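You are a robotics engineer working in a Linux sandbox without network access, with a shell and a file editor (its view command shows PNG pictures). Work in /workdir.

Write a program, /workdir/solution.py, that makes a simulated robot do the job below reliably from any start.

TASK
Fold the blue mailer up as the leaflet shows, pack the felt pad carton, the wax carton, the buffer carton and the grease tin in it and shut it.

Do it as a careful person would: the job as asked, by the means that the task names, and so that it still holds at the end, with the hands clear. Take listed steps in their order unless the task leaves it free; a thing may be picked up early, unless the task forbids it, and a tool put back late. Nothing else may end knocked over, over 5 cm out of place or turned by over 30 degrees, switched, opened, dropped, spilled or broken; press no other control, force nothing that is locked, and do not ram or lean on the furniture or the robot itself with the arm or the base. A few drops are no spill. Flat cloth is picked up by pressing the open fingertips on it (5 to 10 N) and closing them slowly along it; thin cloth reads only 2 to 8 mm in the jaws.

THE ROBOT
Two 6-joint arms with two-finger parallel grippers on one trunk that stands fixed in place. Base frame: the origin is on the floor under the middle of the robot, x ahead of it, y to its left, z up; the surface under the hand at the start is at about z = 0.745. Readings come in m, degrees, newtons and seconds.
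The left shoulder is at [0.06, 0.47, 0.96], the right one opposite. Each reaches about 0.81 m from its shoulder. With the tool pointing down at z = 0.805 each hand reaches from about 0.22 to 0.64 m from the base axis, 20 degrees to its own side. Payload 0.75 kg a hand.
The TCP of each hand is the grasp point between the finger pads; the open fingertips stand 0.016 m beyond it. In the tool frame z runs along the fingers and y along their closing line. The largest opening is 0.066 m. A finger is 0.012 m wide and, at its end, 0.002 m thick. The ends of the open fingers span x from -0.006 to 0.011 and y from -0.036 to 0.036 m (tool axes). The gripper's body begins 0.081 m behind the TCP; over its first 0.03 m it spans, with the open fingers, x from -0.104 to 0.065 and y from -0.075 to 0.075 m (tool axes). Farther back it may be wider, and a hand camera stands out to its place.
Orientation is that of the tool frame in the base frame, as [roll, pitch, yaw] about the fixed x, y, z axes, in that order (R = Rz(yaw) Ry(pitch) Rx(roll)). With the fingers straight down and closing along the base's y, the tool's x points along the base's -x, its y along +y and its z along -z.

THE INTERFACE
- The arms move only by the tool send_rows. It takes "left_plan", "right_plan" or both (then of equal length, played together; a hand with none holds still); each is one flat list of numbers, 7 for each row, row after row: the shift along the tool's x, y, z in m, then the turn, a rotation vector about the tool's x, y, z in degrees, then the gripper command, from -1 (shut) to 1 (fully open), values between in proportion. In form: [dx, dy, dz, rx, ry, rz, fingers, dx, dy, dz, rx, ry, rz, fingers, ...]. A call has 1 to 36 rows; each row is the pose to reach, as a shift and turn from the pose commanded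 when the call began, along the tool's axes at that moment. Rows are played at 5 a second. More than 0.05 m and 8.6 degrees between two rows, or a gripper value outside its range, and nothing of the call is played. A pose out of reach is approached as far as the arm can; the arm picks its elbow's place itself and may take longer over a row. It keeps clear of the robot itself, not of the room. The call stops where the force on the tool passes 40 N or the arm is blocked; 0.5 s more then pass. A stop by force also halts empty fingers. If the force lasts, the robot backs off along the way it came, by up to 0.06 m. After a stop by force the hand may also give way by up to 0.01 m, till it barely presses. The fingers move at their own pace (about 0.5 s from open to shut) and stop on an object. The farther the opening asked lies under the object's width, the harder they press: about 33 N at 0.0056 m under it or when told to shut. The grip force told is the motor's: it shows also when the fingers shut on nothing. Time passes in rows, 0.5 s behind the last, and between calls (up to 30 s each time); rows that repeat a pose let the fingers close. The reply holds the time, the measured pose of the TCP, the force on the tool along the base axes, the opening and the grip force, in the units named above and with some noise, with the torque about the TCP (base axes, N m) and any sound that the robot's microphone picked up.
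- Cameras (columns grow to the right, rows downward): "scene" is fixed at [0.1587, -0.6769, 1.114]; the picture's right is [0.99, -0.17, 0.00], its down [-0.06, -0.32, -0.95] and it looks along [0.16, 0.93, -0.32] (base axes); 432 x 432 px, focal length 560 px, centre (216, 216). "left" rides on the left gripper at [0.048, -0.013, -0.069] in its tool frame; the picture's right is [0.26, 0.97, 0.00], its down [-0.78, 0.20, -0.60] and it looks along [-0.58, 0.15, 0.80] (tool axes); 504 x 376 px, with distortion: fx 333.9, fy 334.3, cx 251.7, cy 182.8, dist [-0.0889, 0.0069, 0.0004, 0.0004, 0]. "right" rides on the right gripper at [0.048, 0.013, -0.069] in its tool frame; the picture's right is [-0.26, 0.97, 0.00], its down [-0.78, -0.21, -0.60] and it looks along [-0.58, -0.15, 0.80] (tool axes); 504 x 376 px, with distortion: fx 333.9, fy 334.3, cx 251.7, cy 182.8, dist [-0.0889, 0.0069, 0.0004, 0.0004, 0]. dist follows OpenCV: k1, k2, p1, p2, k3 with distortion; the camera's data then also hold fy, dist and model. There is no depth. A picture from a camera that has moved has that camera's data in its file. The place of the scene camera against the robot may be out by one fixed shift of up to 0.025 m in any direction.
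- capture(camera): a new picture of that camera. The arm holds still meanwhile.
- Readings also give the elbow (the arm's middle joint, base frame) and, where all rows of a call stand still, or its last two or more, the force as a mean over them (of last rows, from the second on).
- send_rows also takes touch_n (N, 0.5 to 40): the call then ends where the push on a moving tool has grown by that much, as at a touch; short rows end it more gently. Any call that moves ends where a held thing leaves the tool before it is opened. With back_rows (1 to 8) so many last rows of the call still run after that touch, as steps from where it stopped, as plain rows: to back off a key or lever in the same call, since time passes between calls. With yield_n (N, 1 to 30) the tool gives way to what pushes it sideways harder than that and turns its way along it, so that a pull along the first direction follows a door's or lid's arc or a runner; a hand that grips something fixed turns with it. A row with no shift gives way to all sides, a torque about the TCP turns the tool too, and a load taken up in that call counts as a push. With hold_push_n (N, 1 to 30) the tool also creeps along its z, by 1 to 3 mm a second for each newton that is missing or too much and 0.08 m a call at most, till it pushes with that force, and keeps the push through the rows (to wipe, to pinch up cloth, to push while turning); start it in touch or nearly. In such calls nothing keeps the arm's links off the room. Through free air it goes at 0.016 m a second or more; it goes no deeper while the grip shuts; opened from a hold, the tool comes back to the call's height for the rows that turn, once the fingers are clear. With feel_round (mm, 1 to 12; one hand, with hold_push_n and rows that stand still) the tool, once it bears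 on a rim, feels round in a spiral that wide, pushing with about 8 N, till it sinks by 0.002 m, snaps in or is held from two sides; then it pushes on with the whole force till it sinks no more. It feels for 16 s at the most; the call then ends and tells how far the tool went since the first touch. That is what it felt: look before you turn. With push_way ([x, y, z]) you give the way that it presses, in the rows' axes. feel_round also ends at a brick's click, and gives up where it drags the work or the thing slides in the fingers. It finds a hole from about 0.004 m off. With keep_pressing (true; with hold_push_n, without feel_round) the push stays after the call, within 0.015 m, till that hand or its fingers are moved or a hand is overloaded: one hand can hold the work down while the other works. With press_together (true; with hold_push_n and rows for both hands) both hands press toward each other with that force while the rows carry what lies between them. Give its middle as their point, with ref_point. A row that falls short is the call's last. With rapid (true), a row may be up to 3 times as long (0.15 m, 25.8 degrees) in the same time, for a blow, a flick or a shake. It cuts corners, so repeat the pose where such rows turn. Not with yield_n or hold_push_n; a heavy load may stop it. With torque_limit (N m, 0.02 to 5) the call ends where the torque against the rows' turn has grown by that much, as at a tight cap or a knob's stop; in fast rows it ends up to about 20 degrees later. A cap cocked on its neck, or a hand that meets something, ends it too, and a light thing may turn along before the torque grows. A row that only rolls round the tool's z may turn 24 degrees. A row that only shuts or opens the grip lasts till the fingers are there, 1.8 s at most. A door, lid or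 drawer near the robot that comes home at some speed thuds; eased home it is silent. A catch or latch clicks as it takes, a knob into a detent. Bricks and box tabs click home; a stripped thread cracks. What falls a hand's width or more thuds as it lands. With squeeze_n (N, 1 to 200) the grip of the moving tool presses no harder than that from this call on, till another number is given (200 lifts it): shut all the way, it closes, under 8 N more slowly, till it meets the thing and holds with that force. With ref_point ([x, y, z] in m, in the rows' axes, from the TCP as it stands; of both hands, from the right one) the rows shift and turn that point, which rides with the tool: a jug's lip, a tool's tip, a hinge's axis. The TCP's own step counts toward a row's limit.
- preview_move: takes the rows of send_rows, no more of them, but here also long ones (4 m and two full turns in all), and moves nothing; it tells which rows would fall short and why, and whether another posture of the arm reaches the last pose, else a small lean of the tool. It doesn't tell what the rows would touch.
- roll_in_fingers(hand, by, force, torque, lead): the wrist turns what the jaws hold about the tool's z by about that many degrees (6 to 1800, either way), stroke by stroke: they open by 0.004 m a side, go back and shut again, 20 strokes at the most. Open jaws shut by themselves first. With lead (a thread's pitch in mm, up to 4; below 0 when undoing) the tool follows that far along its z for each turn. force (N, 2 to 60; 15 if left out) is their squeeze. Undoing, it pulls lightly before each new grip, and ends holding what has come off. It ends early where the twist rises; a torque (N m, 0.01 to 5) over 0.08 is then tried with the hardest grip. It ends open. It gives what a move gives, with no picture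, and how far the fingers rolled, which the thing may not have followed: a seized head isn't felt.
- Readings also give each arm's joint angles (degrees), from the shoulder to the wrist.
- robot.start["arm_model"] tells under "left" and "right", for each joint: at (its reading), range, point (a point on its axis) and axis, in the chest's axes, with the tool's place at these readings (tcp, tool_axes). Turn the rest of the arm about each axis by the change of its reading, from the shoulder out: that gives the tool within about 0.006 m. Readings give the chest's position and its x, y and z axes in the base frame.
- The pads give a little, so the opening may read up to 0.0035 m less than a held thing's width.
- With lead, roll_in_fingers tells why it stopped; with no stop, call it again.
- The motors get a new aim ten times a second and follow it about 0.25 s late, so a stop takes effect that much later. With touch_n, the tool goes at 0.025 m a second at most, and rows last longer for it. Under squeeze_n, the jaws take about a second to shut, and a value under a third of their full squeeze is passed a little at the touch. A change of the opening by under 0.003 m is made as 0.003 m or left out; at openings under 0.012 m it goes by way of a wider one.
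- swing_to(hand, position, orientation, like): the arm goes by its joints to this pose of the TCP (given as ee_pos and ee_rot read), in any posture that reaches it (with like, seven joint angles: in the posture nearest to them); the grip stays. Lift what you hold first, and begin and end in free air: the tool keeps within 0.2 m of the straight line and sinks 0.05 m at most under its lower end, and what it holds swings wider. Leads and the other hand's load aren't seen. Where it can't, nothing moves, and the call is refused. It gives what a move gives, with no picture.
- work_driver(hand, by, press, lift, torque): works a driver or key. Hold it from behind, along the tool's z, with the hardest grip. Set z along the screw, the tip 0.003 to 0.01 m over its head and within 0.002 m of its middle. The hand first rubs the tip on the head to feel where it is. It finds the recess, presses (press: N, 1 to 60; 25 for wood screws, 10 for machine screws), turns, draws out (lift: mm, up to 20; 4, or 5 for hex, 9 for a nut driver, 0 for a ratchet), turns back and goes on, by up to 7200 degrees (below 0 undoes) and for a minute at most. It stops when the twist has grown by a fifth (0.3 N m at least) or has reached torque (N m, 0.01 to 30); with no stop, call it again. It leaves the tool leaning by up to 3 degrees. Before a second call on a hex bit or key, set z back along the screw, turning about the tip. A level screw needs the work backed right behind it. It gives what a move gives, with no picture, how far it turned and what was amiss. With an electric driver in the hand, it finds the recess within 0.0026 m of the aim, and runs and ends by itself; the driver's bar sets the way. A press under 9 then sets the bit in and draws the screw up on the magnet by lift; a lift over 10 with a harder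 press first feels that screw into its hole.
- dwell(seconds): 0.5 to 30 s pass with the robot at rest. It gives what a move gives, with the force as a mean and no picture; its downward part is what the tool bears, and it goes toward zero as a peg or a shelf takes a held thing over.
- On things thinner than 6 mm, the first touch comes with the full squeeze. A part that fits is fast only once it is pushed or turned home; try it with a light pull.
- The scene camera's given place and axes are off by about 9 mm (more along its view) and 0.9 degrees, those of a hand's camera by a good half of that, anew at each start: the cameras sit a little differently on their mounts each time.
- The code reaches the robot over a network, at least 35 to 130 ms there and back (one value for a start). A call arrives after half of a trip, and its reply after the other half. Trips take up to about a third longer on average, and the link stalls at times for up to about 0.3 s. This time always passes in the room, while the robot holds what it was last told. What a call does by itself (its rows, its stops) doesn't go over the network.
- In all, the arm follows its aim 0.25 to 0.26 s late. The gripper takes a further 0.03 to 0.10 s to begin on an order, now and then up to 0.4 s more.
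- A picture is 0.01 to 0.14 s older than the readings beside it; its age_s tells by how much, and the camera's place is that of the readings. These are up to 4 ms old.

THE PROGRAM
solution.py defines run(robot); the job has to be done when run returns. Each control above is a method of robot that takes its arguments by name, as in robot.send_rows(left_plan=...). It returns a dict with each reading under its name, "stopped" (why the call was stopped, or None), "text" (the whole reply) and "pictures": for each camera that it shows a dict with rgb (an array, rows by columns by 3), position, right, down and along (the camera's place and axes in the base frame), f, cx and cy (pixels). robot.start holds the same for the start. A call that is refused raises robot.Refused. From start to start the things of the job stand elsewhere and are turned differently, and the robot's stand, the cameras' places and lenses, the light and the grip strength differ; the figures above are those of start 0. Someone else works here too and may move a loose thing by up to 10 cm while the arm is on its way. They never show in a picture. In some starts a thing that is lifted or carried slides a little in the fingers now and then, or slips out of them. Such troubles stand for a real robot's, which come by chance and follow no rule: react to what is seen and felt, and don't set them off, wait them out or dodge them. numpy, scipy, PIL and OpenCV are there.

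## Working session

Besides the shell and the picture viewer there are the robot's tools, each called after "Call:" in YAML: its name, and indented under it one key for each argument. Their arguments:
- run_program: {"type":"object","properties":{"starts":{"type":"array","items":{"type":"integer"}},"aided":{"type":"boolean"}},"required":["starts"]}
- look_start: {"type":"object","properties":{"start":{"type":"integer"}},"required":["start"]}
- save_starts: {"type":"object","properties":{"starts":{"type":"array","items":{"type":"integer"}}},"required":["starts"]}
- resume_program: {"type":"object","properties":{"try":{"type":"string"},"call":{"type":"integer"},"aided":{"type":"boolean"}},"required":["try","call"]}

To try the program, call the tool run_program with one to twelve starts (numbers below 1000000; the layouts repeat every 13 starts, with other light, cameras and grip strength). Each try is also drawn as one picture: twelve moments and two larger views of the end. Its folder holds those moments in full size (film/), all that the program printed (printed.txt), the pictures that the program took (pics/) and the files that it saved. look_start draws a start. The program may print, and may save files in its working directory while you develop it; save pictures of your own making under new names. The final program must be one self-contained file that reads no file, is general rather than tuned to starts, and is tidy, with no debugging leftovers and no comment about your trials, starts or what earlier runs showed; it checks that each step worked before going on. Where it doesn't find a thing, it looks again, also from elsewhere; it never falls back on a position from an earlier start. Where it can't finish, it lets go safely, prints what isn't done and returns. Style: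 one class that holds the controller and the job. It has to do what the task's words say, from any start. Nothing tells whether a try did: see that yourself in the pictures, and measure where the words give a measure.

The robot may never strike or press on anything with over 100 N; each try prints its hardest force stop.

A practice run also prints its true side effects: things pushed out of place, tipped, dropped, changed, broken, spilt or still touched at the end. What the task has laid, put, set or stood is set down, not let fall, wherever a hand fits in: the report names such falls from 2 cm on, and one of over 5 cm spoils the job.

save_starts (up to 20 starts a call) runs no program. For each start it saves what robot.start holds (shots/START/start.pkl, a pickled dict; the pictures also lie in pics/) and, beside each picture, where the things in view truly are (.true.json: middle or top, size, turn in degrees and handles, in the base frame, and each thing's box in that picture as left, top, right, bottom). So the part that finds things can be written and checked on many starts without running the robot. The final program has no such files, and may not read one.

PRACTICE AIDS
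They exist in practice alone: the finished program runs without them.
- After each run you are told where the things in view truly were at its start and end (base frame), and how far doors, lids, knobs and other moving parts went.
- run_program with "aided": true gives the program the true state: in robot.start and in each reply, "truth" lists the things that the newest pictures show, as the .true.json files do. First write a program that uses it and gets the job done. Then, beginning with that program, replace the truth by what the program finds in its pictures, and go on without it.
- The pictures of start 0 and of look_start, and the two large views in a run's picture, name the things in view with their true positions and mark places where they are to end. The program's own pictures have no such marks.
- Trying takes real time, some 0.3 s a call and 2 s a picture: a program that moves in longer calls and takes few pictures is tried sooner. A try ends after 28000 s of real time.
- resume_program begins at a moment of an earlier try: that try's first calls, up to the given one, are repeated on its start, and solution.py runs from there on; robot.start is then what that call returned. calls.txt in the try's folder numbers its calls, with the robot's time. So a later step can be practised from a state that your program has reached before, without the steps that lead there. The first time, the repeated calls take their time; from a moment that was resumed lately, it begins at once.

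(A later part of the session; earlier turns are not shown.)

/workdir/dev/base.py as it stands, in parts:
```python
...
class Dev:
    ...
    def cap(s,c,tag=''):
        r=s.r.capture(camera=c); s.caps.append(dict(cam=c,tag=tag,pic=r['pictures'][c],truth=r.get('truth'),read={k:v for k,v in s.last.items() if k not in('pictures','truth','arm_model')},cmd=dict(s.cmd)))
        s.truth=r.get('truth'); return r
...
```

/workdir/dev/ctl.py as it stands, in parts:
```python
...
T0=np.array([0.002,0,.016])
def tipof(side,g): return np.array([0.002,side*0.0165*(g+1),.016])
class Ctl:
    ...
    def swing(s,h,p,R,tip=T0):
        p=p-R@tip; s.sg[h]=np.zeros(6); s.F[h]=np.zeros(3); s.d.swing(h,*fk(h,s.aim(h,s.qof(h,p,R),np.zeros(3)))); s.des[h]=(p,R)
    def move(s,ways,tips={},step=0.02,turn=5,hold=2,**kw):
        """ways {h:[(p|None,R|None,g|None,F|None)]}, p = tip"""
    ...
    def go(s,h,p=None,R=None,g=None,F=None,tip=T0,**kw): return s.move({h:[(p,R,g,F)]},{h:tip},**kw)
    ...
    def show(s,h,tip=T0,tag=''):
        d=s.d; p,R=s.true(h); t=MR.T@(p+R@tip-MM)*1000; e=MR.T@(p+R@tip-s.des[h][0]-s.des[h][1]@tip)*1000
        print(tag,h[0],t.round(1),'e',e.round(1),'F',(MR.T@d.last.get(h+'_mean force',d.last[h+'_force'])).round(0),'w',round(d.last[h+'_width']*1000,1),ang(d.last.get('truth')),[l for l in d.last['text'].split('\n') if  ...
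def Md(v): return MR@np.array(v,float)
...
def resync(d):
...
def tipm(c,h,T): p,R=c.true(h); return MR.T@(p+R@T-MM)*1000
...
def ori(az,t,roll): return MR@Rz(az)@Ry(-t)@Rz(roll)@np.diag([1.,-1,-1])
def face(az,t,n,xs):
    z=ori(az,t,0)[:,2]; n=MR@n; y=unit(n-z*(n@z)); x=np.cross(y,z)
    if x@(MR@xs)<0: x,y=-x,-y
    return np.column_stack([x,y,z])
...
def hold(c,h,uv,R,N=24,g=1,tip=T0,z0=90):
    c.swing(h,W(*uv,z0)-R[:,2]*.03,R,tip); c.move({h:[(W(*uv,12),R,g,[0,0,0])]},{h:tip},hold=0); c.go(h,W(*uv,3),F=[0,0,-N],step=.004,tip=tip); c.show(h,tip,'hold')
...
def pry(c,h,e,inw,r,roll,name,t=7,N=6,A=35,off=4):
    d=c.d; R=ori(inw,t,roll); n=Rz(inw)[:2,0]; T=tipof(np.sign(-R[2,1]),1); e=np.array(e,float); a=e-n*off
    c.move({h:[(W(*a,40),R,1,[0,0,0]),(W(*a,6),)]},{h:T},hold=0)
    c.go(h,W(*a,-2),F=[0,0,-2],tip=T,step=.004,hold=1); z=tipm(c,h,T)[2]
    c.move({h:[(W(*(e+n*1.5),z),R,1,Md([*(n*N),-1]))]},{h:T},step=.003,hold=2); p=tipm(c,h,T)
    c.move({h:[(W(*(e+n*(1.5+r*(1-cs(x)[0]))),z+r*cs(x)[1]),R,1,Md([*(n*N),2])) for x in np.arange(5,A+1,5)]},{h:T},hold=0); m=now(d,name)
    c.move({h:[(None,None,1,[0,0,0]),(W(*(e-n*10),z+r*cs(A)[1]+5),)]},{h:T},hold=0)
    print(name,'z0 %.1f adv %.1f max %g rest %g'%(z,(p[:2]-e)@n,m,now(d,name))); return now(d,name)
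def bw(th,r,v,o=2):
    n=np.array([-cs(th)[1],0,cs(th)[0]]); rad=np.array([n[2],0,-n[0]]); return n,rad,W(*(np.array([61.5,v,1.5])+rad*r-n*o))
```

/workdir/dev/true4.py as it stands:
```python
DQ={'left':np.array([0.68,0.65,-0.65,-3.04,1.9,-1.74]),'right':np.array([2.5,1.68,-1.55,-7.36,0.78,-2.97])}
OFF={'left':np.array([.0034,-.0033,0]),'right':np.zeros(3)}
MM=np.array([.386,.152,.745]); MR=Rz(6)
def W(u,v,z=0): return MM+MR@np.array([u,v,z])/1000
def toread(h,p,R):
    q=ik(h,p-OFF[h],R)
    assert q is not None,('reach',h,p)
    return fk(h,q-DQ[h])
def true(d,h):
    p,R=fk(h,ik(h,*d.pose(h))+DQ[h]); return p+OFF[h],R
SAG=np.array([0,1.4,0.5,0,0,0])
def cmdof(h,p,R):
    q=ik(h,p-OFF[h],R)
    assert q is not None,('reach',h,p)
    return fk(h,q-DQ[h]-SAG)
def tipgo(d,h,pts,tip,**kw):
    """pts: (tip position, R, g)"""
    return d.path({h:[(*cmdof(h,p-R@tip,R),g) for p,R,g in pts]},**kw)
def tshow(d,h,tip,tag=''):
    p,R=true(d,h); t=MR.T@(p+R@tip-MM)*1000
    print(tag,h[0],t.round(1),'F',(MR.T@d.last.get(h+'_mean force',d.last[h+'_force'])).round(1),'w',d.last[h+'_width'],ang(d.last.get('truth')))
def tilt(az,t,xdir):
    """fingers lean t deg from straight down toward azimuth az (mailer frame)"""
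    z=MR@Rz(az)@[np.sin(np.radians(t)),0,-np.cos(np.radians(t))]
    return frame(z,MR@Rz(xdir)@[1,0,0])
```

```bash
cd /workdir; cat dev/kin.py dev/base.py dev/mk.sh dev/p.sh dev/dry.py dev/sheet.py; cat dev/geo.py
```

```text
import numpy as np
from scipy.spatial.transform import Rotation as Rot
def RPY(r): return Rot.from_euler('xyz', r, degrees=True).as_matrix()
def toRPY(R): return Rot.from_matrix(R).as_euler('xyz', degrees=True)
def Rx(a):
    c,s=np.cos(np.radians(a)),np.sin(np.radians(a)); return np.array([[1,0,0],[0,c,-s],[0,s,c]])
def Ry(a):
    c,s=np.cos(np.radians(a)),np.sin(np.radians(a)); return np.array([[c,0,s],[0,1,0],[-s,0,c]])
def Rz(a):
    c,s=np.cos(np.radians(a)),np.sin(np.radians(a)); return np.array([[c,-s,0],[s,c,0],[0,0,1]])
def unit(v): v=np.asarray(v,float); return v/np.linalg.norm(v)
DOWN=np.diag([-1.,1,-1])
TOOL=np.array([[0,0,1.],[0,1,0],[-1,0,0]])
SH={'left':np.array([.06,.47,.96]),'right':np.array([.06,-.47,.96])}
SG={'left':-1,'right':1}
LIM=np.array([[-175,175],[-104,70],[2,178],[-175,175],[-105,126],[-175,175]])
LW=0.2
def fk(h,q,full=False):
    s=SG[h]
    R1=Rz(s*q[0]); R2=R1@Ry(q[1]); e=SH[h]+R2@[.05955,0,.3]
    R3=R2@Ry(q[2]-90); w=e+R3@[.3,0,0]
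    R4=R3@Rx(s*q[3]); R5=R4@Ry(q[4]); R6=R5@Rx(s*q[5])
    p=w+R6@[LW,0,0]
    if full: return p,R6@TOOL,e,w,[R1,R2,R3,R4,R5,R6]
    return p,R6@TOOL
def ik(h,p,R,flip=False):
    s=SG[h]; R6=R@TOOL.T; w=p-R6[:,0]*LW-SH[h]
    a=np.degrees(np.arctan2(w[1],w[0])); r=np.hypot(w[0],w[1]); d=np.hypot(r,w[2]); L=np.hypot(.05955,.3)
    if d>L+.3-1e-4: return None
    el=np.degrees(np.arctan2(w[2],r)); A=np.degrees(np.arccos((L*L+d*d-.09)/(2*L*d))); B=np.degrees(np.arccos((.09+d*d-L*L)/(2*.3*d)))
    q2=np.degrees(np.arctan2(.3,.05955))-(el+A); q3=B-el-q2+90
    M=(Rz(a)@Ry(q2+q3-90)).T@R6
    q5=np.degrees(np.arccos(np.clip(M[0,0],-1,1))); q4=np.degrees(np.arctan2(M[1,0],-M[2,0])); q6=np.degrees(np.arctan2(M[0,1],M[0,2]))
    if flip: q5=-q5; q4=(q4+360)%360-180; q6=(q6+360)%360-180
    return np.array([s*a,q2,q3,s*q4,q5,s*q6])
def q6(r,h): a=r[h+'_joint angles']; return np.array(a[:2]+a[3:],float)
import pickle, json
class Dev:
    def __init__(s,robot):
        s.r=robot; s.last=robot.start; s.caps=[]; s.log=[]
        s.cmd={h:[np.array(s.last[h+'_ee_pos']),RPY(s.last[h+'_ee_rot'])] for h in SH}
        s.g={h:1.0 for h in SH}
    def pose(s,h): return np.array(s.last[h+'_ee_pos']),RPY(s.last[h+'_ee_rot'])
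    def swing(s,h,p,R):
        q=ik(h,np.array(p),R)
        r=s.r.swing_to(hand=h,position=[float(x) for x in p],orientation=[float(x) for x in toRPY(R)],like=[float(x) for x in np.insert(q,2,0)])
        s.last=r; s.cmd[h]=[np.array(p,float),R]; return r
    def path(s,ways,step=0.02,turn=5,hold=1,**kw):
        """ways: {hand:[(p,R,g),...]} same count"""
        n=len(next(iter(ways.values()))); rows={h:[] for h in ways}; cur={h:(s.cmd[h][0],s.cmd[h][1],s.g[h]) for h in ways}
        for i in range(n):
            m=1
            for h in ways:
                p,R,g=ways[h][i]; m=max(m,int(np.ceil(np.linalg.norm(p-cur[h][0])/step-1e-6)),int(np.ceil(Rot.from_matrix(cur[h][1].T@R).magnitude()*57.3/turn-1e-6)))
            for h in ways:
                p,R,g=ways[h][i]; p=np.array(p,float); p0,R0,g0=cur[h]; rv=Rot.from_matrix(R0.T@R).as_rotvec()
                if g is None: g=g0
                for k in range(1,m+1): rows[h].append((p0+(p-p0)*k/m,R0@Rot.from_rotvec(rv*k/m).as_matrix(),g0+(g-g0)*k/m))
                cur[h]=(p,R,g)
        for h in ways: rows[h]+=[rows[h][-1]]*hold
        N=len(next(iter(rows.values())))
        for a in range(0,N,36):
            plan={}
            for h in ways:
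                p0,R0=s.cmd[h]; L=[]
                for p,R,g in rows[h][a:a+36]: L+=[*(R0.T@(p-p0)),*Rot.from_matrix(R0.T@R).as_rotvec(degrees=True),g]
                plan[h+'_plan']=[float(x) for x in L]
            r=s.r.send_rows(**plan,**kw); s.last=r
            for h in ways:
                p,R,g=rows[h][a:a+36][-1]; s.cmd[h]=[p,R]; s.g[h]=g
            s.log.append((dict(s.cmd),{k:v for k,v in r.items() if k!='pictures'}))
            sh=[l for l in r['text'].split('\n') if 'out of reach' in l]
            if sh: raise RuntimeError(sh)
            if r['stopped']:
                print('STOPPED',r['stopped'])
                for h in ways: s.cmd[h]=list(s.pose(h))
                break
        return r
    def go(s,h,p=None,R=None,g=None,**kw):
        return s.path({h:[(s.cmd[h][0] if p is None else np.array(p,float),s.cmd[h][1] if R is None else R,g)]},**kw)
    def cap(s,c,tag=''):
        r=s.r.capture(camera=c); s.caps.append(dict(cam=c,tag=tag,pic=r['pictures'][c],truth=r.get('truth'),read={k:v for k,v in s.last.items() if k not in('pictures','truth','arm_model')},cmd=dict(s.cmd)))
        s.truth=r.get('truth'); return r
    def save(s): pickle.dump(s.caps,open('caps.pkl','wb')); pickle.dump(s.log,open('log.pkl','wb'))
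    def show(s,h,tag=''):
        p,R=s.pose(h); pc,Rc=s.cmd[h]
        print(tag,h[0],'p',(p*1000).round(1),'err',((p-pc)*1000).round(1),Rot.from_matrix(R@Rc.T).as_rotvec(degrees=True).round(1),'F',s.last.get(h+'_mean force',s.last[h+'_force']),'w',s.last[h+'_width'],ang(s.last.get('truth')))
def ang(T):
    if not T: return ''
    o=''
    for t in T:
        if t['name']=='blue mailer': o+=' M%s %g t%g'%(t['centre'],t['yaw'],t['tilt'])
        if 'now' in t and abs(t['now'])>0.6: o+=' %s=%g'%(''.join(w[0] if w!='lid' else 'L' for w in t['name'].split()[2:]),t['now'])
    return o
def frame(z,x):
    z=unit(z); x=np.array(x,float); x=unit(x-z*(x@z)); return np.column_stack([x,np.cross(z,x),z])
def run(robot):
    d=Dev(robot)
    try: exp(d)
    finally: d.save()
#!/bin/bash
cd /workdir; cat dev/kin.py dev/base.py "$@" > solution.py
#!/bin/bash
# print head of the newest run's printed.txt (the part the tool cuts off)
f=$(ls -d /workdir/runs/* | tail -1)/printed.txt; head -c $(( $(stat -c %s $f) > 1900 ? $(stat -c %s $f) - 1900 : 0 )) $f | cut -c1-170
import sys,pickle,runpy,os,io,contextlib; sys.path.insert(0,'/workdir/dev')
from kin import *
class Fake:
    class Refused(Exception): pass
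    def __init__(s,n):
        s.start=pickle.load(open(f'/workdir/shots/{n}/start.pkl','rb')); s.s=dict(s.start); s.c={h:[np.array(s.s[h+'_ee_pos']),RPY(s.s[h+'_ee_rot'])] for h in SH}; s.trace=[]; s.g={h:1 for h in SH}
    def rep(s):
        for h in SH: s.s[h+'_ee_pos']=list(s.c[h][0]); s.s[h+'_ee_rot']=list(toRPY(s.c[h][1])); s.s[h+'_width']=(s.g[h]+1)*.033
        return dict(s.s)
    def swing_to(s,hand,position,orientation,like=None): s.c[hand]=[np.array(position),RPY(orientation)]; return s.rep()
    def send_rows(s,left_plan=None,right_plan=None,**k):
        for h,pl in (('left',left_plan),('right',right_plan)):
            if pl is None: continue
            a=np.array(pl).reshape(-1,7); assert len(a)<=36; d=np.diff(np.vstack([np.zeros(7),a]),axis=0); assert np.linalg.norm(d[:,:3],axis=1).max()<=.05
            p,R=s.c[h]; s.c[h]=[p+R@a[-1,:3],R@Rot.from_rotvec(a[-1,3:6],degrees=True).as_matrix()]; s.g[h]=a[-1,6]
        return s.rep()
    def capture(s,camera): return s.rep()
    def dwell(s,seconds): return s.rep()
if __name__=='__main__':
    os.chdir('/tmp')
    with contextlib.redirect_stdout(io.StringIO()): runpy.run_path('/workdir/solution.py')['run'](Fake(int(sys.argv[1])))
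    print('dry ok')
import sys,pickle,cv2,numpy as np,glob
def sheet(run,sel=None,cols=3,scale=1.0,gamma=1.0,out='/tmp/a.png'):
    d=glob.glob(f'/workdir/runs/{int(run):03d}_*')[0]
    C=pickle.load(open(d+'/caps.pkl','rb'))
    idx=list(range(len(C))) if sel is None else sel
    ims=[]
    for i in idx:
        c=C[i]; im=c['pic']['rgb'][:,:,::-1]
        if c['cam']!='scene' and c['pic']['down'][2]>0: im=im[::-1,::-1]
        if c['cam']=='scene': im=cv2.resize(np.ascontiguousarray(im),(376,376),interpolation=cv2.INTER_AREA); im=np.pad(im,((0,0),(64,64),(0,0)))
        im=(255*(im/255.)**gamma).astype(np.uint8); im=cv2.resize(im,None,fx=scale,fy=scale,interpolation=cv2.INTER_CUBIC if scale>1 else cv2.INTER_AREA)
        cv2.putText(im,f"{i} {c['cam'][0]} {c['tag']}",(3,14),0,0.5,(0,255,255),1); ims.append(im)
    while len(ims)%cols: ims.append(np.zeros_like(ims[0]))
    cv2.imwrite(out,np.vstack([np.hstack(ims[r:r+cols]) for r in range(0,len(ims),cols)]))
if __name__=='__main__':
    a=sys.argv
    sel=None if len(a)<3 or a[2]=='all' else list(eval(a[2]))
    sheet(a[1],sel,int(a[3]) if len(a)>3 else 3,float(a[4]) if len(a)>4 else 1,float(a[5]) if len(a)>5 else 1)
import numpy as np, cv2
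from kin import *
def mir(P): return [(u,-v) for u,v in P]
PAN={ # name: parent, hinge point, outward dir, polygon
'base':(None,None,None,[(-61.5,-103.4),(61.5,-103.4),(61.5,103.4),(-61.5,103.4)]),
'fw':('base',(-61.5,0),(-1,0),[(-61.5,100),(-126.5,100),(-126.5,10),(-116.5,4),(-116.5,-4),(-126.5,-10),(-126.5,-100),(-61.5,-100)]),
'bw':('base',(61.5,0),(1,0),[(61.5,-100),(126.3,-100),(126.3,100),(61.5,100)]),
'lid':('bw',(126.3,0),(1,0),[(126.3,-92),(246.3,-92),(246.3,92),(126.3,92)]),
'flap':('lid',(246.3,0),(1,0),[(246.3,87),(285.3,87),(295.2,83.7),(302.4,75.4),(304.5,65),(304.5,-65),(302.4,-75.4),(295.2,-83.7),(285.3,-87),(246.3,-87)])}
for sd,sg in (('l',1),('r',-1)):
    f=(lambda P:P) if sg>0 else mir
    ear=[(63,100),(124.4,100),(122.4,132.2),(108.7,157.3),(67,157.3),(63,155.3)]
    PAN[sd+'fe']=('fw',(0,sg*100),(0,sg),f([(-u,v) for u,v in ear])); PAN[sd+'be']=('bw',(0,sg*100),(0,sg),f(ear))
    PAN[sd+'w']=('lid',(0,sg*92),(0,sg),f([(129.2,92),(239.5,92),(219.9,147.7),(180.1,147.8),(157.6,133.3),(142,119.1),(133.3,105.7)]))
    PAN[sd+'ow']=('base',(0,sg*103.4),(0,sg),f([(-63,103.4),(63,103.4),(63,168.3),(-63,168.3)]))
    PAN[sd+'wt']=(sd+'ow',(0,sg*168.3),(0,sg),f([(-59,168.3),(59,168.3),(59,175),(-59,175)]))
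    PAN[sd+'iw']=(sd+'wt',(0,sg*175),(0,sg),f([(-59,175),(59,175),(55.9,239.2),(-55.9,239.2)]))
def frames(A):
    F={}
    for k,(par,hp,o,_) in PAN.items():
        if par is None: F[k]=(np.eye(3),np.zeros(3)); continue
        R=Rot.from_rotvec(np.radians(A.get(k,0))*np.array([o[1],-o[0],0])).as_matrix(); h=np.array([*hp,1.5]); Rp,tp=F[par]
        F[k]=(Rp@R,Rp@(h-R@h)+tp)
    return F
def _samp(P,d=4):
    P=np.array(P,float); lo,hi=P.min(0),P.max(0); g=np.stack(np.meshgrid(np.arange(lo[0],hi[0],d),np.arange(lo[1],hi[1],d)),-1).reshape(-1,2)
    g=g[[cv2.pointPolygonTest(P.astype('f'),(float(a),float(b)),False)>0 for a,b in g]]
    e=np.vstack([np.linspace(a,b,int(np.linalg.norm(a-b)/2)+2) for a,b in zip(P,np.roll(P,1,0))]); q=np.vstack([g,e]); return np.c_[q,np.full(len(q),1.5)]
SAMP={k:_samp(v[3]) for k,v in PAN.items()}
from scipy.spatial import ConvexHull
def box(x,y,z): return np.array([(a,b,c) for a in x for b in y for c in z],float)
from functools import lru_cache
@lru_cache(None)
def parts(h,w):
    P={}
    for s,n in ((1,'f+'),(-1,'f-')):
        P[n]=np.vstack([box((-4,8),(s*w/2,s*(w/2+2)),(16,)),box((-26,30),(s*(w/2+6),s*(w/2+28.5)),(-44,)),box((-26,30),(s*(w/2+8),s*(w/2+30)),(-81,))])
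    yc=-13 if h=='left' else 13
    P['rail']=box((-33,33),(-75,75),(-111,-81)); P['d405']=np.vstack([box((-110,-60),(-30,30),(-145,-85)),box((-33,),(-25,25),(-140,-100))])
    P['cam']=box((30,65),(yc-20,yc+20),(-105,-64)); P['body']=box((-35,35),(-35,35),(-215,-111))
    return {k:(v,ConvexHull(v).equations) for k,v in P.items()}
def clear(h,p,R,w,A,skip=()):
    """p (mm, mailer frame), R: TCP pose. returns {panel:(dist,part)}"""
    F=frames(A); out={}
    for k in PAN:
        if k in skip: continue
        X=(SAMP[k]@F[k][0].T+F[k][1]-p)@R
        out[k]=min(((X@E[:,:3].T+E[:,3]).max(1).min()-1.5,n) for n,(V,E) in parts(h,round(w)).items())
    out['table']=min(((V@R.T+p)[:,2].min(),n) for n,(V,E) in parts(h,round(w)).items() if n[0]!='f')
    return out
def edges(V):
    return np.vstack([np.linspace(V[a],V[b],8) for s in ConvexHull(V).simplices for a,b in ((s[0],s[1]),(s[1],s[2]))])
@lru_cache(None)
def cloud(h,w): return np.vstack([edges(V) for V,E in parts(h,w).values()])
def hands(L,Rr):
    (p,R,w),(q,Q,x)=L,Rr; X=(cloud('left',round(w))@R.T+p-q)@Q
    return min((X@E[:,:3].T+E[:,3]).max(1).min() for V,E in parts('right',round(x)).values())
def platform(h,p,R,w):
    """base frame mm"""
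    X=cloud(h,round(w))@R.T+p; return np.maximum(X[:,0]-172,X[:,2]-840).min()
def ori(az,t,roll):
    """fingers lean t toward azimuth az; roll 0: hand camera on the upper (leading) side, 90: camera to the left of az"""
    return Rz(az)@Ry(-t)@Rz(roll)@np.diag([1.,-1,-1])
def draw(A,grips,views=((-60,25),(180,5),(90,5),(180,89)),S=1.0,size=380,ctr=(20,0,70)):
    ims=[]; F=frames(A); polys=[]
    for k in PAN:
        P=np.c_[PAN[k][3],np.full(len(PAN[k][3]),1.5)]@F[k][0].T+F[k][1]; polys.append((P,(200,130,60)))
    for h,p,R,w in grips:
        for n,(V,E) in parts(h,round(w)).items(): polys.append((V@R.T+p,(60,60,200) if h=='right' else (60,160,60)))
    for az,el in views:
        d=-Rz(az)@Ry(-el)@[1,0,0]; r=unit(np.cross(d,[0,0,1])); dn=np.cross(d,r); im=np.full((size,size,3),255,np.uint8)
        for P,c in sorted(polys,key=lambda q:-(q[0]@d).mean()):
            q=np.int32(np.c_[(P-ctr)@r,(P-ctr)@dn]*S*.75+size/2); q=q if c[0]==200 else cv2.convexHull(q)
            o=im.copy(); cv2.fillPoly(o,[q],c); im=cv2.addWeighted(o,.4,im,.6,0); cv2.polylines(im,[q],True,(0,0,0),1,cv2.LINE_AA)
        ims.append(im)
    return np.hstack(ims)
```

Call:
run_program:
  starts: [4]
  aided: true

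```text
start 4: the program ran to its end; ended at 40 s after 28 calls; force stops 0; side effects: spares box is still touched; spares box front is still touched; spares box left dust is still touched; picture: runs/029_start4/film.png
truly, at the start (base frame, m): blue mailer middle [0.386, 0.152, 0.746], turned -84.0 degrees; felt pad carton middle [0.424, -0.345, 0.763], turned -169.0 degrees; blue mailer inside top [0.389, 0.152, 0.748], turned -84.0 degrees; wax carton middle [0.411, -0.278, 0.763], turned -169.0 degrees; buffer carton middle [0.398, -0.213, 0.763], turned -169.0 degrees; grease tin middle [0.343, -0.153, 0.763], turned -169.0 degrees; blue mailer front wall middle [0.292, 0.143, 0.746], turned to 0.0 degrees (shut 90.0, open 0.0); blue mailer right front ear middle [0.306, 0.016, 0.746], turned to -0.0 degrees (shut 90.0, open 0.0); blue mailer right outer wall middle [0.399, 0.017, 0.746], turned to 0.0 degrees (shut 90.0, open 0.0); blue mailer right wall top middle [0.402, -0.019, 0.746], turned to 0.0 degrees (shut 90.0, open 0.0); blue mailer back wall middle [0.479, 0.161, 0.746], turned to -0.0 degrees (shut 90.0, open 0.0); spares board middle [0.405, -0.249, 0.749], turned -169.0 degrees; blue mailer right back ear middle [0.49, 0.034, 0.746], turned to 0.0 degrees (shut 90.0, open 0.0); blue mailer left front ear middle [0.281, 0.27, 0.746], turned to -0.0 degrees (shut 90.0, open 0.0); blue mailer right inner wall middle [0.406, -0.054, 0.746], turned to 0.0 degrees (shut 90.0, open 0.0); blue mailer left outer wall middle [0.372, 0.287, 0.746], turned to 0.0 degrees (shut 90.0, open 0.0)
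truly, at the end (base frame, m): blue mailer middle [0.39, 0.15, 0.746], turned -87.0 degrees; felt pad carton middle [0.424, -0.345, 0.763], turned -169.0 degrees; wax carton middle [0.411, -0.278, 0.763], turned -169.0 degrees; buffer carton middle [0.398, -0.213, 0.763], turned -169.0 degrees; grease tin middle [0.343, -0.153, 0.763], turned -169.0 degrees; blue mailer right front ear middle [0.304, 0.018, 0.747], turned to 1.3 degrees (shut 90.0, open 0.0); blue mailer left back ear middle [0.459, 0.281, 0.774], turned to 8.8 degrees (shut 90.0, open 0.0); blue mailer left lid wing middle [0.518, 0.274, 0.849], turned to 0.2 degrees (shut 90.0, open 0.0); blue mailer front wall middle [0.296, 0.145, 0.746], turned to -0.0 degrees (shut 90.0, open 0.0); blue mailer right outer wall middle [0.397, 0.014, 0.747], turned to 0.7 degrees (shut 90.0, open 0.0); blue mailer back wall middle [0.47, 0.154, 0.773], turned to 54.3 degrees (shut 90.0, open 0.0); blue mailer lid middle [0.524, 0.157, 0.848], turned to -0.0 degrees (shut 90.0, open 0.0); blue mailer right wall top middle [0.399, -0.022, 0.747], turned to 0.0 degrees (shut 90.0, open 0.0); blue mailer left outer wall middle [0.382, 0.286, 0.747], turned to 0.5 degrees (shut 90.0, open 0.0); blue mailer left wall top middle [0.38, 0.322, 0.747], turned to 0.7 degrees (shut 90.0, open 0.0); blue mailer right inner wall middle [0.401, -0.057, 0.748], turned to 0.0 degrees (shut 90.0, open 0.0)
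truly, parts that move: blue mailer front wall turns from 90 (shut) to 0 (open) degrees: 0 at the start, 0 to 1 on the way, -0 at the end; blue mailer right front ear turns from 90 (shut) to 0 (open) degrees: -0 at the start, -0 to 1.7 on the way, 1.3 at the end; blue mailer right outer wall turns from 90 (shut) to 0 (open) degrees: 0 at the start, 0 to 1.8 on the way, 0.7 at the end; blue mailer right wall top turns from 90 (shut) to 0 (open) degrees: 0 at the start, 0 to 0 on the way, 0 at the end; blue mailer back wall turns from 90 (shut) to 0 (open) degrees: -0 at the start, -0 to 105.6 on the way, 54.3 at the end; blue mailer right back ear turns from 90 (shut) to 0 (open) degrees: 0 at the start, 0 to 0 on the way, 0 at the end; blue mailer left front ear turns from 90 (shut) to 0 (open) degrees: -0 at the start, -0 to -0 on the way, -0 at the end; blue mailer right inner wall turns from 90 (shut) to 0 (open) degrees: 0 at the start, 0 to 0 on the way, 0 at the end
hold r [-71.7 -63.3   2.5] e [-1.7 -3.3 -0.5] F [-3. -4. 31.] w 66.0  M[0.385, 0.152, 0.746] -84 t0 
left back ear z0 -1.6 adv 0.7 max 32.4 rest 10.7
 l [ 90.5 135.3  37.3] e [ 0.5  0.8 -2.8] F [ 9. -3. -5.] w 66.0  M[0.386, 0.152, 0.746] -85 t0 lbe=10.7 
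pre l [104.3 165.6  -0.1] e [-0.7  0.6  1.9] F [-9.  3. 11.] w 65.2  M[0.386, 0.152, 0.746] -85 t0 lbe=10.7 
in l [103.9 162.9   0.5] e [-1.1  2.9 -1.4] F [-2.  1. -4.] w 66.0  M[0.386, 0.152, 0.746] -85 t0 lbe=10.7 
in l [108.  121.3   0.7] e [ 0.   1.3 -1.2] F [-8.  3.  4.] w 66.0  M[0.386, 0.152, 0.746] -85 t0 lbe=20.6 
in l [112.1 106.4   0.4] e [ 0.1  6.4 -2.6] F [-8.  5.  4.] w 66.0  M[0.386, 0.152, 0.747] -85 t0 lbe=27.9 
in l [123.6  93.2   1.8] e [ 5.6 15.2 -5.1] F [-8.  9.  2.] w 66.0  M[0.389, 0.15, 0.747] -86 t0 lbe=31.6 bw=5.5 
30 l [123.5  89.5  21.1] e [  2.7  14.5 -12.3] F [  9.   3. -11.] w 66.0  M[0.391, 0.15, 0.748] -87 t1 lbe=23.4 rfe=0.8 row=0.8 bw=21.6 
60 l [104.6  88.6  53.5] e [ 5.3 13.6 -9.4] F [ 10.   1. -11.] w 66.0  M[0.391, 0.15, 0.751] -87 t2 lbe=13.5 rfe=1.7 fw=1 row=1.8 bw=54.7 
90 l [70.9 84.  72.5] e [ 7.4  9.  -1. ] F [10.  1. -6.] w 66.0  M[0.389, 0.15, 0.747] -87 t0 rfe=1.3 lbe=13.5 lLw=-1.5 bw=88.4 
110 l [49.5 83.2 71.6] e [10.8  8.2  1.7] F [ 9.  3. -1.] w 66.0  M[0.389, 0.15, 0.747] -87 t0 lbe=13.2 rfe=1.3 lLw=-1.4 low=-2 lwt=1.5 bw=105.6 L=1.5 
125 l [30.8 82.3 64.2] e [8.9 7.3 2.6] F [5. 4. 5.] w 66.0  M[0.389, 0.15, 0.747] -86 t0 lLw=-3.1 rfe=1.3 lbe=1.9 lwt=0.7 row=0.8 L=1.9 
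rest l [114.3  76.1  51.1] e [0.5 1.1 0.1] F [-7.  2.  4.] w 66.0  M[0.39, 0.15, 0.746] -87 t0 rfe=1.3 lbe=8.8 row=0.7 bw=54.3 lwt=0.7
```

View /workdir/runs/029_start4/film.png

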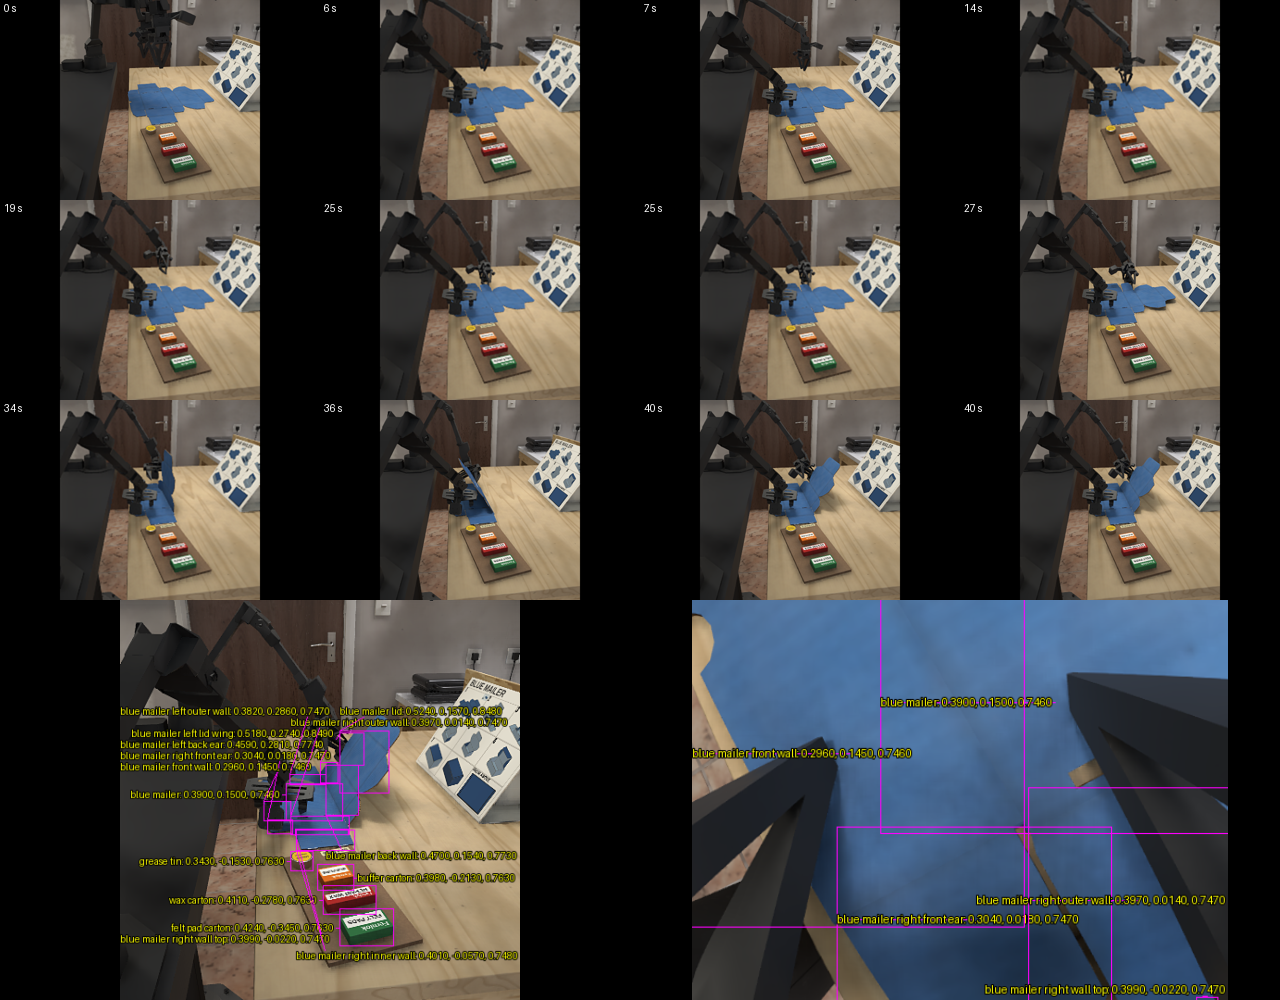

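```bash
cd /workdir; cat dev/g1.py | head -40; cat > dev/e16.py <<'E'
def stage1(c):
    d=c.d; h='left'
    c.swing(h,W(90,165,110),ori(-90,7,-90))
    hold(c,'right',(-70,-60),ori(70,35,0),N=30); d.cap('scene'); resync(d)
    for k in range(3):
        if pry(c,h,(90,157.3),-90,57,-90,'left back ear',N=6,A=35)>5: break
        resync(d)
    resync(d)
    def Rf(th): n,rad,_=bw(th,0,0); return face(np.interp(th,[0,45,90,135],[-90,-95,-100,-90]),np.interp(th,[0,40],[56,64]),n,rad)
    R=Rf(0); T=tipof(np.sign(-R[2,1]),1)
    c.go(h,W(100,190,90),tip=T); c.swing(h,W(105,180,70),R,T); c.go(h,W(105,165,6),tip=T,hold=0); c.go(h,W(105,165,-2),F=[0,0,-2],tip=T,step=.004); z=tipm(c,h,T)[2]
    c.move({h:[(W(*p),R,1,[0,0,0]) for p in ((105,160,z+2),(108,120,z+2),(112,100,z+3),(118,78,z+7))]},{h:T},step=.008,hold=0)
    c.move({h:[(bw(a,np.interp(a,[10,40],[58,72]),75)[2],Rf(a)) for a in range(10,126,5)]},{h:T},hold=0)
    c.move({h:[(bw(a,72,75)[2],Rf(a)) for a in range(115,44,-10)]},{h:T},hold=0)
    p,R=c.des[h]; c.go(h,p-R[:,2]*.11,tip=np.zeros(3)); c.show(h,T,'rest')
def R2(th): return ori(np.interp(th,[55,90,120,175],[-125,-135,-150,-150]),np.interp(th,[55,90,120,175],[62,50,35,20]),0)
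def exp(d):
    np.set_printoptions(suppress=True)
    c=Ctl(d); h='left'; stage1(c); d.cap('scene'); resync(d)
    R=R2(55); p=bw(48,62,25)[2]
    c.move({h:[(p-R[:,2]*.16,R,-1),(p,R)]},hold=1); c.show(h,T0,'in')
    def way(a):
        n,rad,p=bw(a,np.interp(a,[90,120],[64,58]),25); f=max(0,min(a-58,.45*a+7.5))*.39/57.3/.06
        return (p,R2(a),-1,Md(n*f-rad*f*np.interp(a,[70,110,140,175],[0.3,.9,.6,.1])))
    for A in (70,90,105,120):
        c.move({h:[way(a) for a in (A-10,A-5,A)]},hold=1); c.show(h,T0,A)
    d.cap('scene')
    p,R=c.des['right']; c.move({'right':[(p+[0,0,.006],R,1,[0,0,0]),(p+Md([-.02,-.07,.03]),),(p+Md([0,-.2,.12]),)]},{'right':np.zeros(3)}); c.show(h,T0,'alone')
    for A in (135,150,165,180):
        c.move({h:[way(a) for a in (A-10,A-5,A)]},hold=1); c.show(h,T0,A)
        if A==150: d.cap('scene')
    d.cap('scene')
    for A in (150,120):
        c.move({h:[way(a)[:3]+(way(a)[3]*(A-80)/200,) for a in range(A+25,A-1,-5)]},hold=1); c.show(h,T0,A)
    c.move({h:[way(a)[:3]+([0,0,0],) for a in range(115,69,-5)]},hold=1); c.show(h,T0,'rest'); d.cap('scene')
    p,R=c.des[h]; c.go(h,p-R[:,2]*.12,tip=np.zeros(3)); c.show(h,T0,'rest')
E
dev/mk.sh dev/true4.py dev/ctl.py dev/e16.py; python3 dev/dry.py 4
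```

```text
from geo import *
np.set_printoptions(suppress=True,precision=0)
def face(az,t,n,xs):
    z=ori(az,t,0)[:,2]; y=unit(n-z*(n@z)); x=np.cross(y,z)
    if x@xs<0: x,y=-x,-y
    return np.column_stack([x,y,z])
def world(p,R,c): M=Rz(c[2]); return M@p/1000+[c[0],c[1],.745],M@R
def rep(h,tip,R,w,T,A,cs=((.386,.152,6),(.32,.31,-20),(.32,.33,26)),skip=()):
    p=tip-R@T; cl=clear(h,p,R,w,A,skip); o=' '.join(f'{k}:{v[0]:.0f}{v[1]}' for k,v in sorted(cl.items(),key=lambda a:a[1][0])[:4] if v[0]<12)
    qs=[ik(h,*world(p,R,c)) for c in cs]
    return o+' | '+' '.join('None' if q is None else str(q[2:]) for q in qs)
if __name__=='__main__':
  for th in (0,15,30,45,60,75,90,105,120):
    n=np.array([-np.sin(np.radians(th)),0,np.cos(np.radians(th))]); rad=np.array([n[2],0,-n[0]])
    R=face(np.interp(th,[0,90,120],[-90,-90,-80]),np.interp(th,[0,40],[58,68]),n,-rad); s=-np.sign(R[:,1]@n)
    tip=np.array([61.5,78,1.5])+rad*84-n*2
    print(th,rep('left',tip,R,66,np.array([2,s*33,16]),dict(bw=th,lw=np.interp(th,[0,60],[26,12]))))
dry ok
```

Call:
run_program:
  starts: [4]
  aided: true

```text
start 4: the program crashed; ended at 38 s after 19 calls; force stops 0; side effects: spares box is still touched; spares box front is still touched; picture: runs/030_start4/film.png
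truly, at the start (base frame, m): blue mailer middle [0.386, 0.152, 0.746], turned -84.0 degrees; felt pad carton middle [0.424, -0.345, 0.763], turned -169.0 degrees; blue mailer inside top [0.389, 0.152, 0.748], turned -84.0 degrees; wax carton middle [0.411, -0.278, 0.763], turned -169.0 degrees; buffer carton middle [0.398, -0.213, 0.763], turned -169.0 degrees; grease tin middle [0.343, -0.153, 0.763], turned -169.0 degrees; blue mailer front wall middle [0.292, 0.143, 0.746], turned to 0.0 degrees (shut 90.0, open 0.0); blue mailer right front ear middle [0.306, 0.016, 0.746], turned to -0.0 degrees (shut 90.0, open 0.0); blue mailer right outer wall middle [0.399, 0.017, 0.746], turned to 0.0 degrees (shut 90.0, open 0.0); blue mailer right wall top middle [0.402, -0.019, 0.746], turned to 0.0 degrees (shut 90.0, open 0.0); blue mailer back wall middle [0.479, 0.161, 0.746], turned to -0.0 degrees (shut 90.0, open 0.0); spares board middle [0.405, -0.249, 0.749], turned -169.0 degrees; blue mailer right back ear middle [0.49, 0.034, 0.746], turned to 0.0 degrees (shut 90.0, open 0.0); blue mailer left front ear middle [0.281, 0.27, 0.746], turned to -0.0 degrees (shut 90.0, open 0.0); blue mailer right inner wall middle [0.406, -0.054, 0.746], turned to 0.0 degrees (shut 90.0, open 0.0); blue mailer left outer wall middle [0.372, 0.287, 0.746], turned to 0.0 degrees (shut 90.0, open 0.0)
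truly, at the end (base frame, m): blue mailer middle [0.39, 0.15, 0.746], turned -87.0 degrees; felt pad carton middle [0.424, -0.345, 0.763], turned -169.0 degrees; blue mailer inside top [0.394, 0.15, 0.748], turned -87.0 degrees; wax carton middle [0.411, -0.278, 0.763], turned -169.0 degrees; buffer carton middle [0.398, -0.213, 0.763], turned -169.0 degrees; grease tin middle [0.343, -0.153, 0.763], turned -169.0 degrees; blue mailer right front ear middle [0.304, 0.018, 0.747], turned to 1.4 degrees (shut 90.0, open 0.0); blue mailer front wall middle [0.296, 0.145, 0.746], turned to -0.0 degrees (shut 90.0, open 0.0); blue mailer left lid wing middle [0.52, 0.274, 0.847], turned to 1.3 degrees (shut 90.0, open 0.0); blue mailer right outer wall middle [0.397, 0.014, 0.747], turned to 0.7 degrees (shut 90.0, open 0.0); blue mailer left back ear middle [0.459, 0.282, 0.774], turned to 8.9 degrees (shut 90.0, open 0.0); blue mailer right wall top middle [0.4, -0.021, 0.747], turned to 0.0 degrees (shut 90.0, open 0.0); blue mailer right inner wall middle [0.402, -0.057, 0.748], turned to 0.0 degrees (shut 90.0, open 0.0); blue mailer left wall top middle [0.38, 0.322, 0.747], turned to 0.8 degrees (shut 90.0, open 0.0); blue mailer left inner wall middle [0.377, 0.357, 0.748], turned to -0.0 degrees (shut 90.0, open 0.0); blue mailer left outer wall middle [0.382, 0.286, 0.747], turned to 0.5 degrees (shut 90.0, open 0.0)
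truly, parts that move: blue mailer front wall turns from 90 (shut) to 0 (open) degrees: 0 at the start, 0 to 0 on the way, -0 at the end; blue mailer right front ear turns from 90 (shut) to 0 (open) degrees: -0 at the start, -0 to 1.4 on the way, 1.4 at the end; blue mailer right outer wall turns from 90 (shut) to 0 (open) degrees: 0 at the start, 0 to 0.7 on the way, 0.7 at the end; blue mailer right wall top turns from 90 (shut) to 0 (open) degrees: 0 at the start, 0 to 0 on the way, 0 at the end; blue mailer back wall turns from 90 (shut) to 0 (open) degrees: -0 at the start, -0 to 54.5 on the way, 54.5 at the end; blue mailer right back ear turns from 90 (shut) to 0 (open) degrees: 0 at the start, 0 to 0 on the way, 0 at the end; blue mailer left front ear turns from 90 (shut) to 0 (open) degrees: -0 at the start, -0 to -0 on the way, 0 at the end; blue mailer right inner wall turns from 90 (shut) to 0 (open) degrees: 0 at the start, 0 to 0 on the way, 0 at the end
hold r [-71.7 -63.3   2.5] e [-1.7 -3.3 -0.5] F [-3. -4. 31.] w 66.0  M[0.385, 0.152, 0.746] -84 t0 
left back ear z0 -1.4 adv 0.6 max 32.8 rest 10.7
rest l [121.9 173.3  97.1] e [-0.5 -0.2 -2.1] F [-1. -1. -5.] w 66.0  M[0.39, 0.15, 0.746] -87 t0 rfe=1.4 lLw=1.3 row=0.7 lbe=8.9 lwt=0.8 
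Traceback (most recent call last):
  File "solution.py", line 99, in run
    try: exp(d)
         ~~~^^^
  File "solution.py", line 250, in exp
    c.move({h:[(p-R[:,2]*.16,R,-1),(p,R)]},hold=1); c.show(h,T0,'in')
    ~~~~~~^^^^^^^^^^^^^^^^^^^^^^^^^^^^^^^^^^^^^^^^
  File "solution.py", line 168, in move
    a=k/m; Rk=R0@Rot.from_rotvec(rv*a).as_matrix(); pk=p0+(p-p0)*a-Rk@tips.get(h,T0); q=s.qof(h,pk,Rk)
                                                                                        ~~~~~^^^^^^^^^
  File "solution.py", line 150, in qof
    assert np.all((q>LIM[:,0])&(q<LIM[:,1])),('limit',h,q)
           ~~~~~~^^^^^^^^^^^^^^^^^^^^^^^^^^^
AssertionError: ('limit', 'left', array([  0.20518786,  73.77567893,  20.17111986,  56.40994921,
       115.32074504,  70.25626791]))
```

```bash
cd /workdir; cat dev/lay.py; python3 dev/lay.py; ls -la /tmp/*.png
```

```text
import json,glob,numpy as np,cv2,sys
sys.path.insert(0,'/workdir/dev')
from kin import *
HALF=[(-126.3,9.9),(-126.5,98.9),(-124.6,100),(-122.4,132.2),(-108.7,157.3),(-67,157.3),(-63,155.3),(-63,168),(-59.1,168),(-55.9,239.2),(55.9,239.2),(59,168),(62.9,168),(63.1,155.3),(67.1,157.3),(108.6,157.2),(122.4,132),(124.2,100.2),(129.2,92.7),(133.3,105.7),(142,119.1),(157.6,133.3),(180.1,147.8),(219.9,147.7),(239.5,92),(246,91),(247.3,87.1),(285.3,87),(295.2,83.7),(302.4,75.4),(304.5,65)]
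OUT=np.array(HALF+[(u,-v) for u,v in HALF[::-1]])/1000
def things(n):
    T={}
    for f in glob.glob(f'/workdir/shots/{n}/pics/*.true.json'):
        for t in json.load(open(f))['things']: T[t['name']]=t
    return T
if __name__=='__main__':
    import pickle
    ims=[]
    for n in range(13):
        T=things(n); S=300; im=np.full((330,300,3),255,np.uint8)
        st=pickle.load(open(f'/workdir/shots/{n}/start.pkl','rb')); p=st['pictures']['scene']
        xs=np.arange(300)/S; ys=.65-np.arange(330)/S
        X,Y=np.meshgrid(xs,ys); P=np.stack([X,Y,0*X+.745],-1)-p['position']
        z=P@p['along']; uu=p['cx']+p['f']*(P@p['right'])/z; vv=p['cy']+p['f']*(P@p['down'])/z
        uu[z<.05]=-1
        im=cv2.remap(p['rgb'][...,::-1].copy(),uu.astype('f'),vv.astype('f'),cv2.INTER_LINEAR,borderValue=(255,255,255))
        px=lambda q:np.int32(np.c_[np.array(q)[:,0]*S,(.65-np.array(q)[:,1])*S])
        m=T['blue mailer']; cv2.polylines(im,[px(OUT@Rz(m['yaw']+90)[:2,:2].T+m['centre'][:2])],True,(255,0,0))
        o=f"{n} M {m['centre'][:2]} {m['yaw']+90:.0f}"
        for k in ('spares board','felt pad carton','wax carton','buffer carton','grease tin'):
            if k not in T: o+=' ?'; continue
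            t=T[k]; c=np.array([[1,1],[1,-1],[-1,-1],[-1,1]])*t['size'][:2]/2
            cv2.polylines(im,[px(c@Rz(t['yaw'])[:2,:2].T+t['centre'][:2])],True,(0,0,255)); o+=f" {k[:3]} {t['centre'][:2]}"+(f" {(t['yaw']+90)%180-90:.0f}" if k[0]=='s' else '')
        for h in SH: cv2.circle(im,tuple(px([SH[h][:2]])[0].tolist()),int(.6*S),(0,160,0))
        cv2.line(im,(int(.17*S),0),(int(.17*S),330),(0,0,0)); cv2.putText(im,str(n),(5,20),0,.7,(0,0,255),2)
        print(o); ims.append(im)
    ims+=[ims[0]*0]*2
    cv2.imwrite('/tmp/a.png',np.vstack([np.hstack(ims[i:i+5]) for i in (0,5,10)]))
0 M [0.284, 0.305] -6 spa [0.364, -0.129] -20 fel [0.331, -0.221] wax [0.354, -0.157] buf [0.376, -0.095] gre [0.361, -0.015]
1 M [0.404, 0.181] 15 spa [0.6, -0.284] 64 fel [0.688, -0.327] wax [0.627, -0.297] buf [0.568, -0.268] gre [0.487, -0.275]
2 M [0.316, 0.228] 18 spa [0.39, -0.213] 0 fel [0.39, -0.311] wax [0.39, -0.243] buf [0.39, -0.177] gre [0.348, -0.107]
3 M [0.377, 0.241] -11 spa [0.389, -0.183] 40 fel [0.452, -0.258] wax [0.408, -0.206] buf [0.366, -0.156] gre [0.288, -0.129]
4 M [0.386, 0.152] 6 spa [0.405, -0.249] 11 fel [0.424, -0.345] wax [0.411, -0.278] buf [0.398, -0.213] gre [0.343, -0.153]
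5 M [0.372, 0.346] -5 ? fel [0.607, -0.103] wax [0.543, -0.127] buf [0.481, -0.151] gre [0.431, -0.215]
6 M [0.36, 0.341] 26 spa [0.453, -0.015] 79 fel [0.549, -0.035] wax [0.483, -0.021] buf [0.418, -0.008] gre [0.341, -0.036]
7 M [0.34, 0.239] 5 spa [0.445, -0.186] 33 fel [0.499, -0.268] wax [0.462, -0.211] buf [0.425, -0.156] gre [0.352, -0.12]
8 M [0.322, 0.092] 15 spa [0.439, -0.308] -23 fel [0.477, -0.218] wax [0.45, -0.281] buf [0.425, -0.341] gre [0.436, -0.422]
9 M [0.261, 0.257] -12 spa [0.371, -0.098] 78 fel [0.467, -0.118] wax [0.4, -0.104] buf [0.336, -0.09] gre [0.259, -0.117]
10 M [0.286, 0.108] 21 spa [0.479, -0.256] 71 fel [0.572, -0.287] wax [0.507, -0.266] buf [0.444, -0.245] gre [0.365, -0.262]
11 M [0.374, 0.177] 18 spa [0.433, -0.143] 88 fel [0.335, -0.14] wax [0.403, -0.142] buf [0.469, -0.145] gre [0.54, -0.105]
12 M [0.431, 0.313] 19 ? fel [0.464, -0.048] wax [0.513, -0.095] buf [0.56, -0.141] gre [0.64, -0.159]
-rw-r--r-- 1 agent agent 1864743 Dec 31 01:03 /tmp/a.png
-rw-r--r-- 1 agent agent 3113220 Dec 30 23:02 /tmp/left.png
-rw-r--r-- 1 agent agent 3128588 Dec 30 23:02 /tmp/right.png
```

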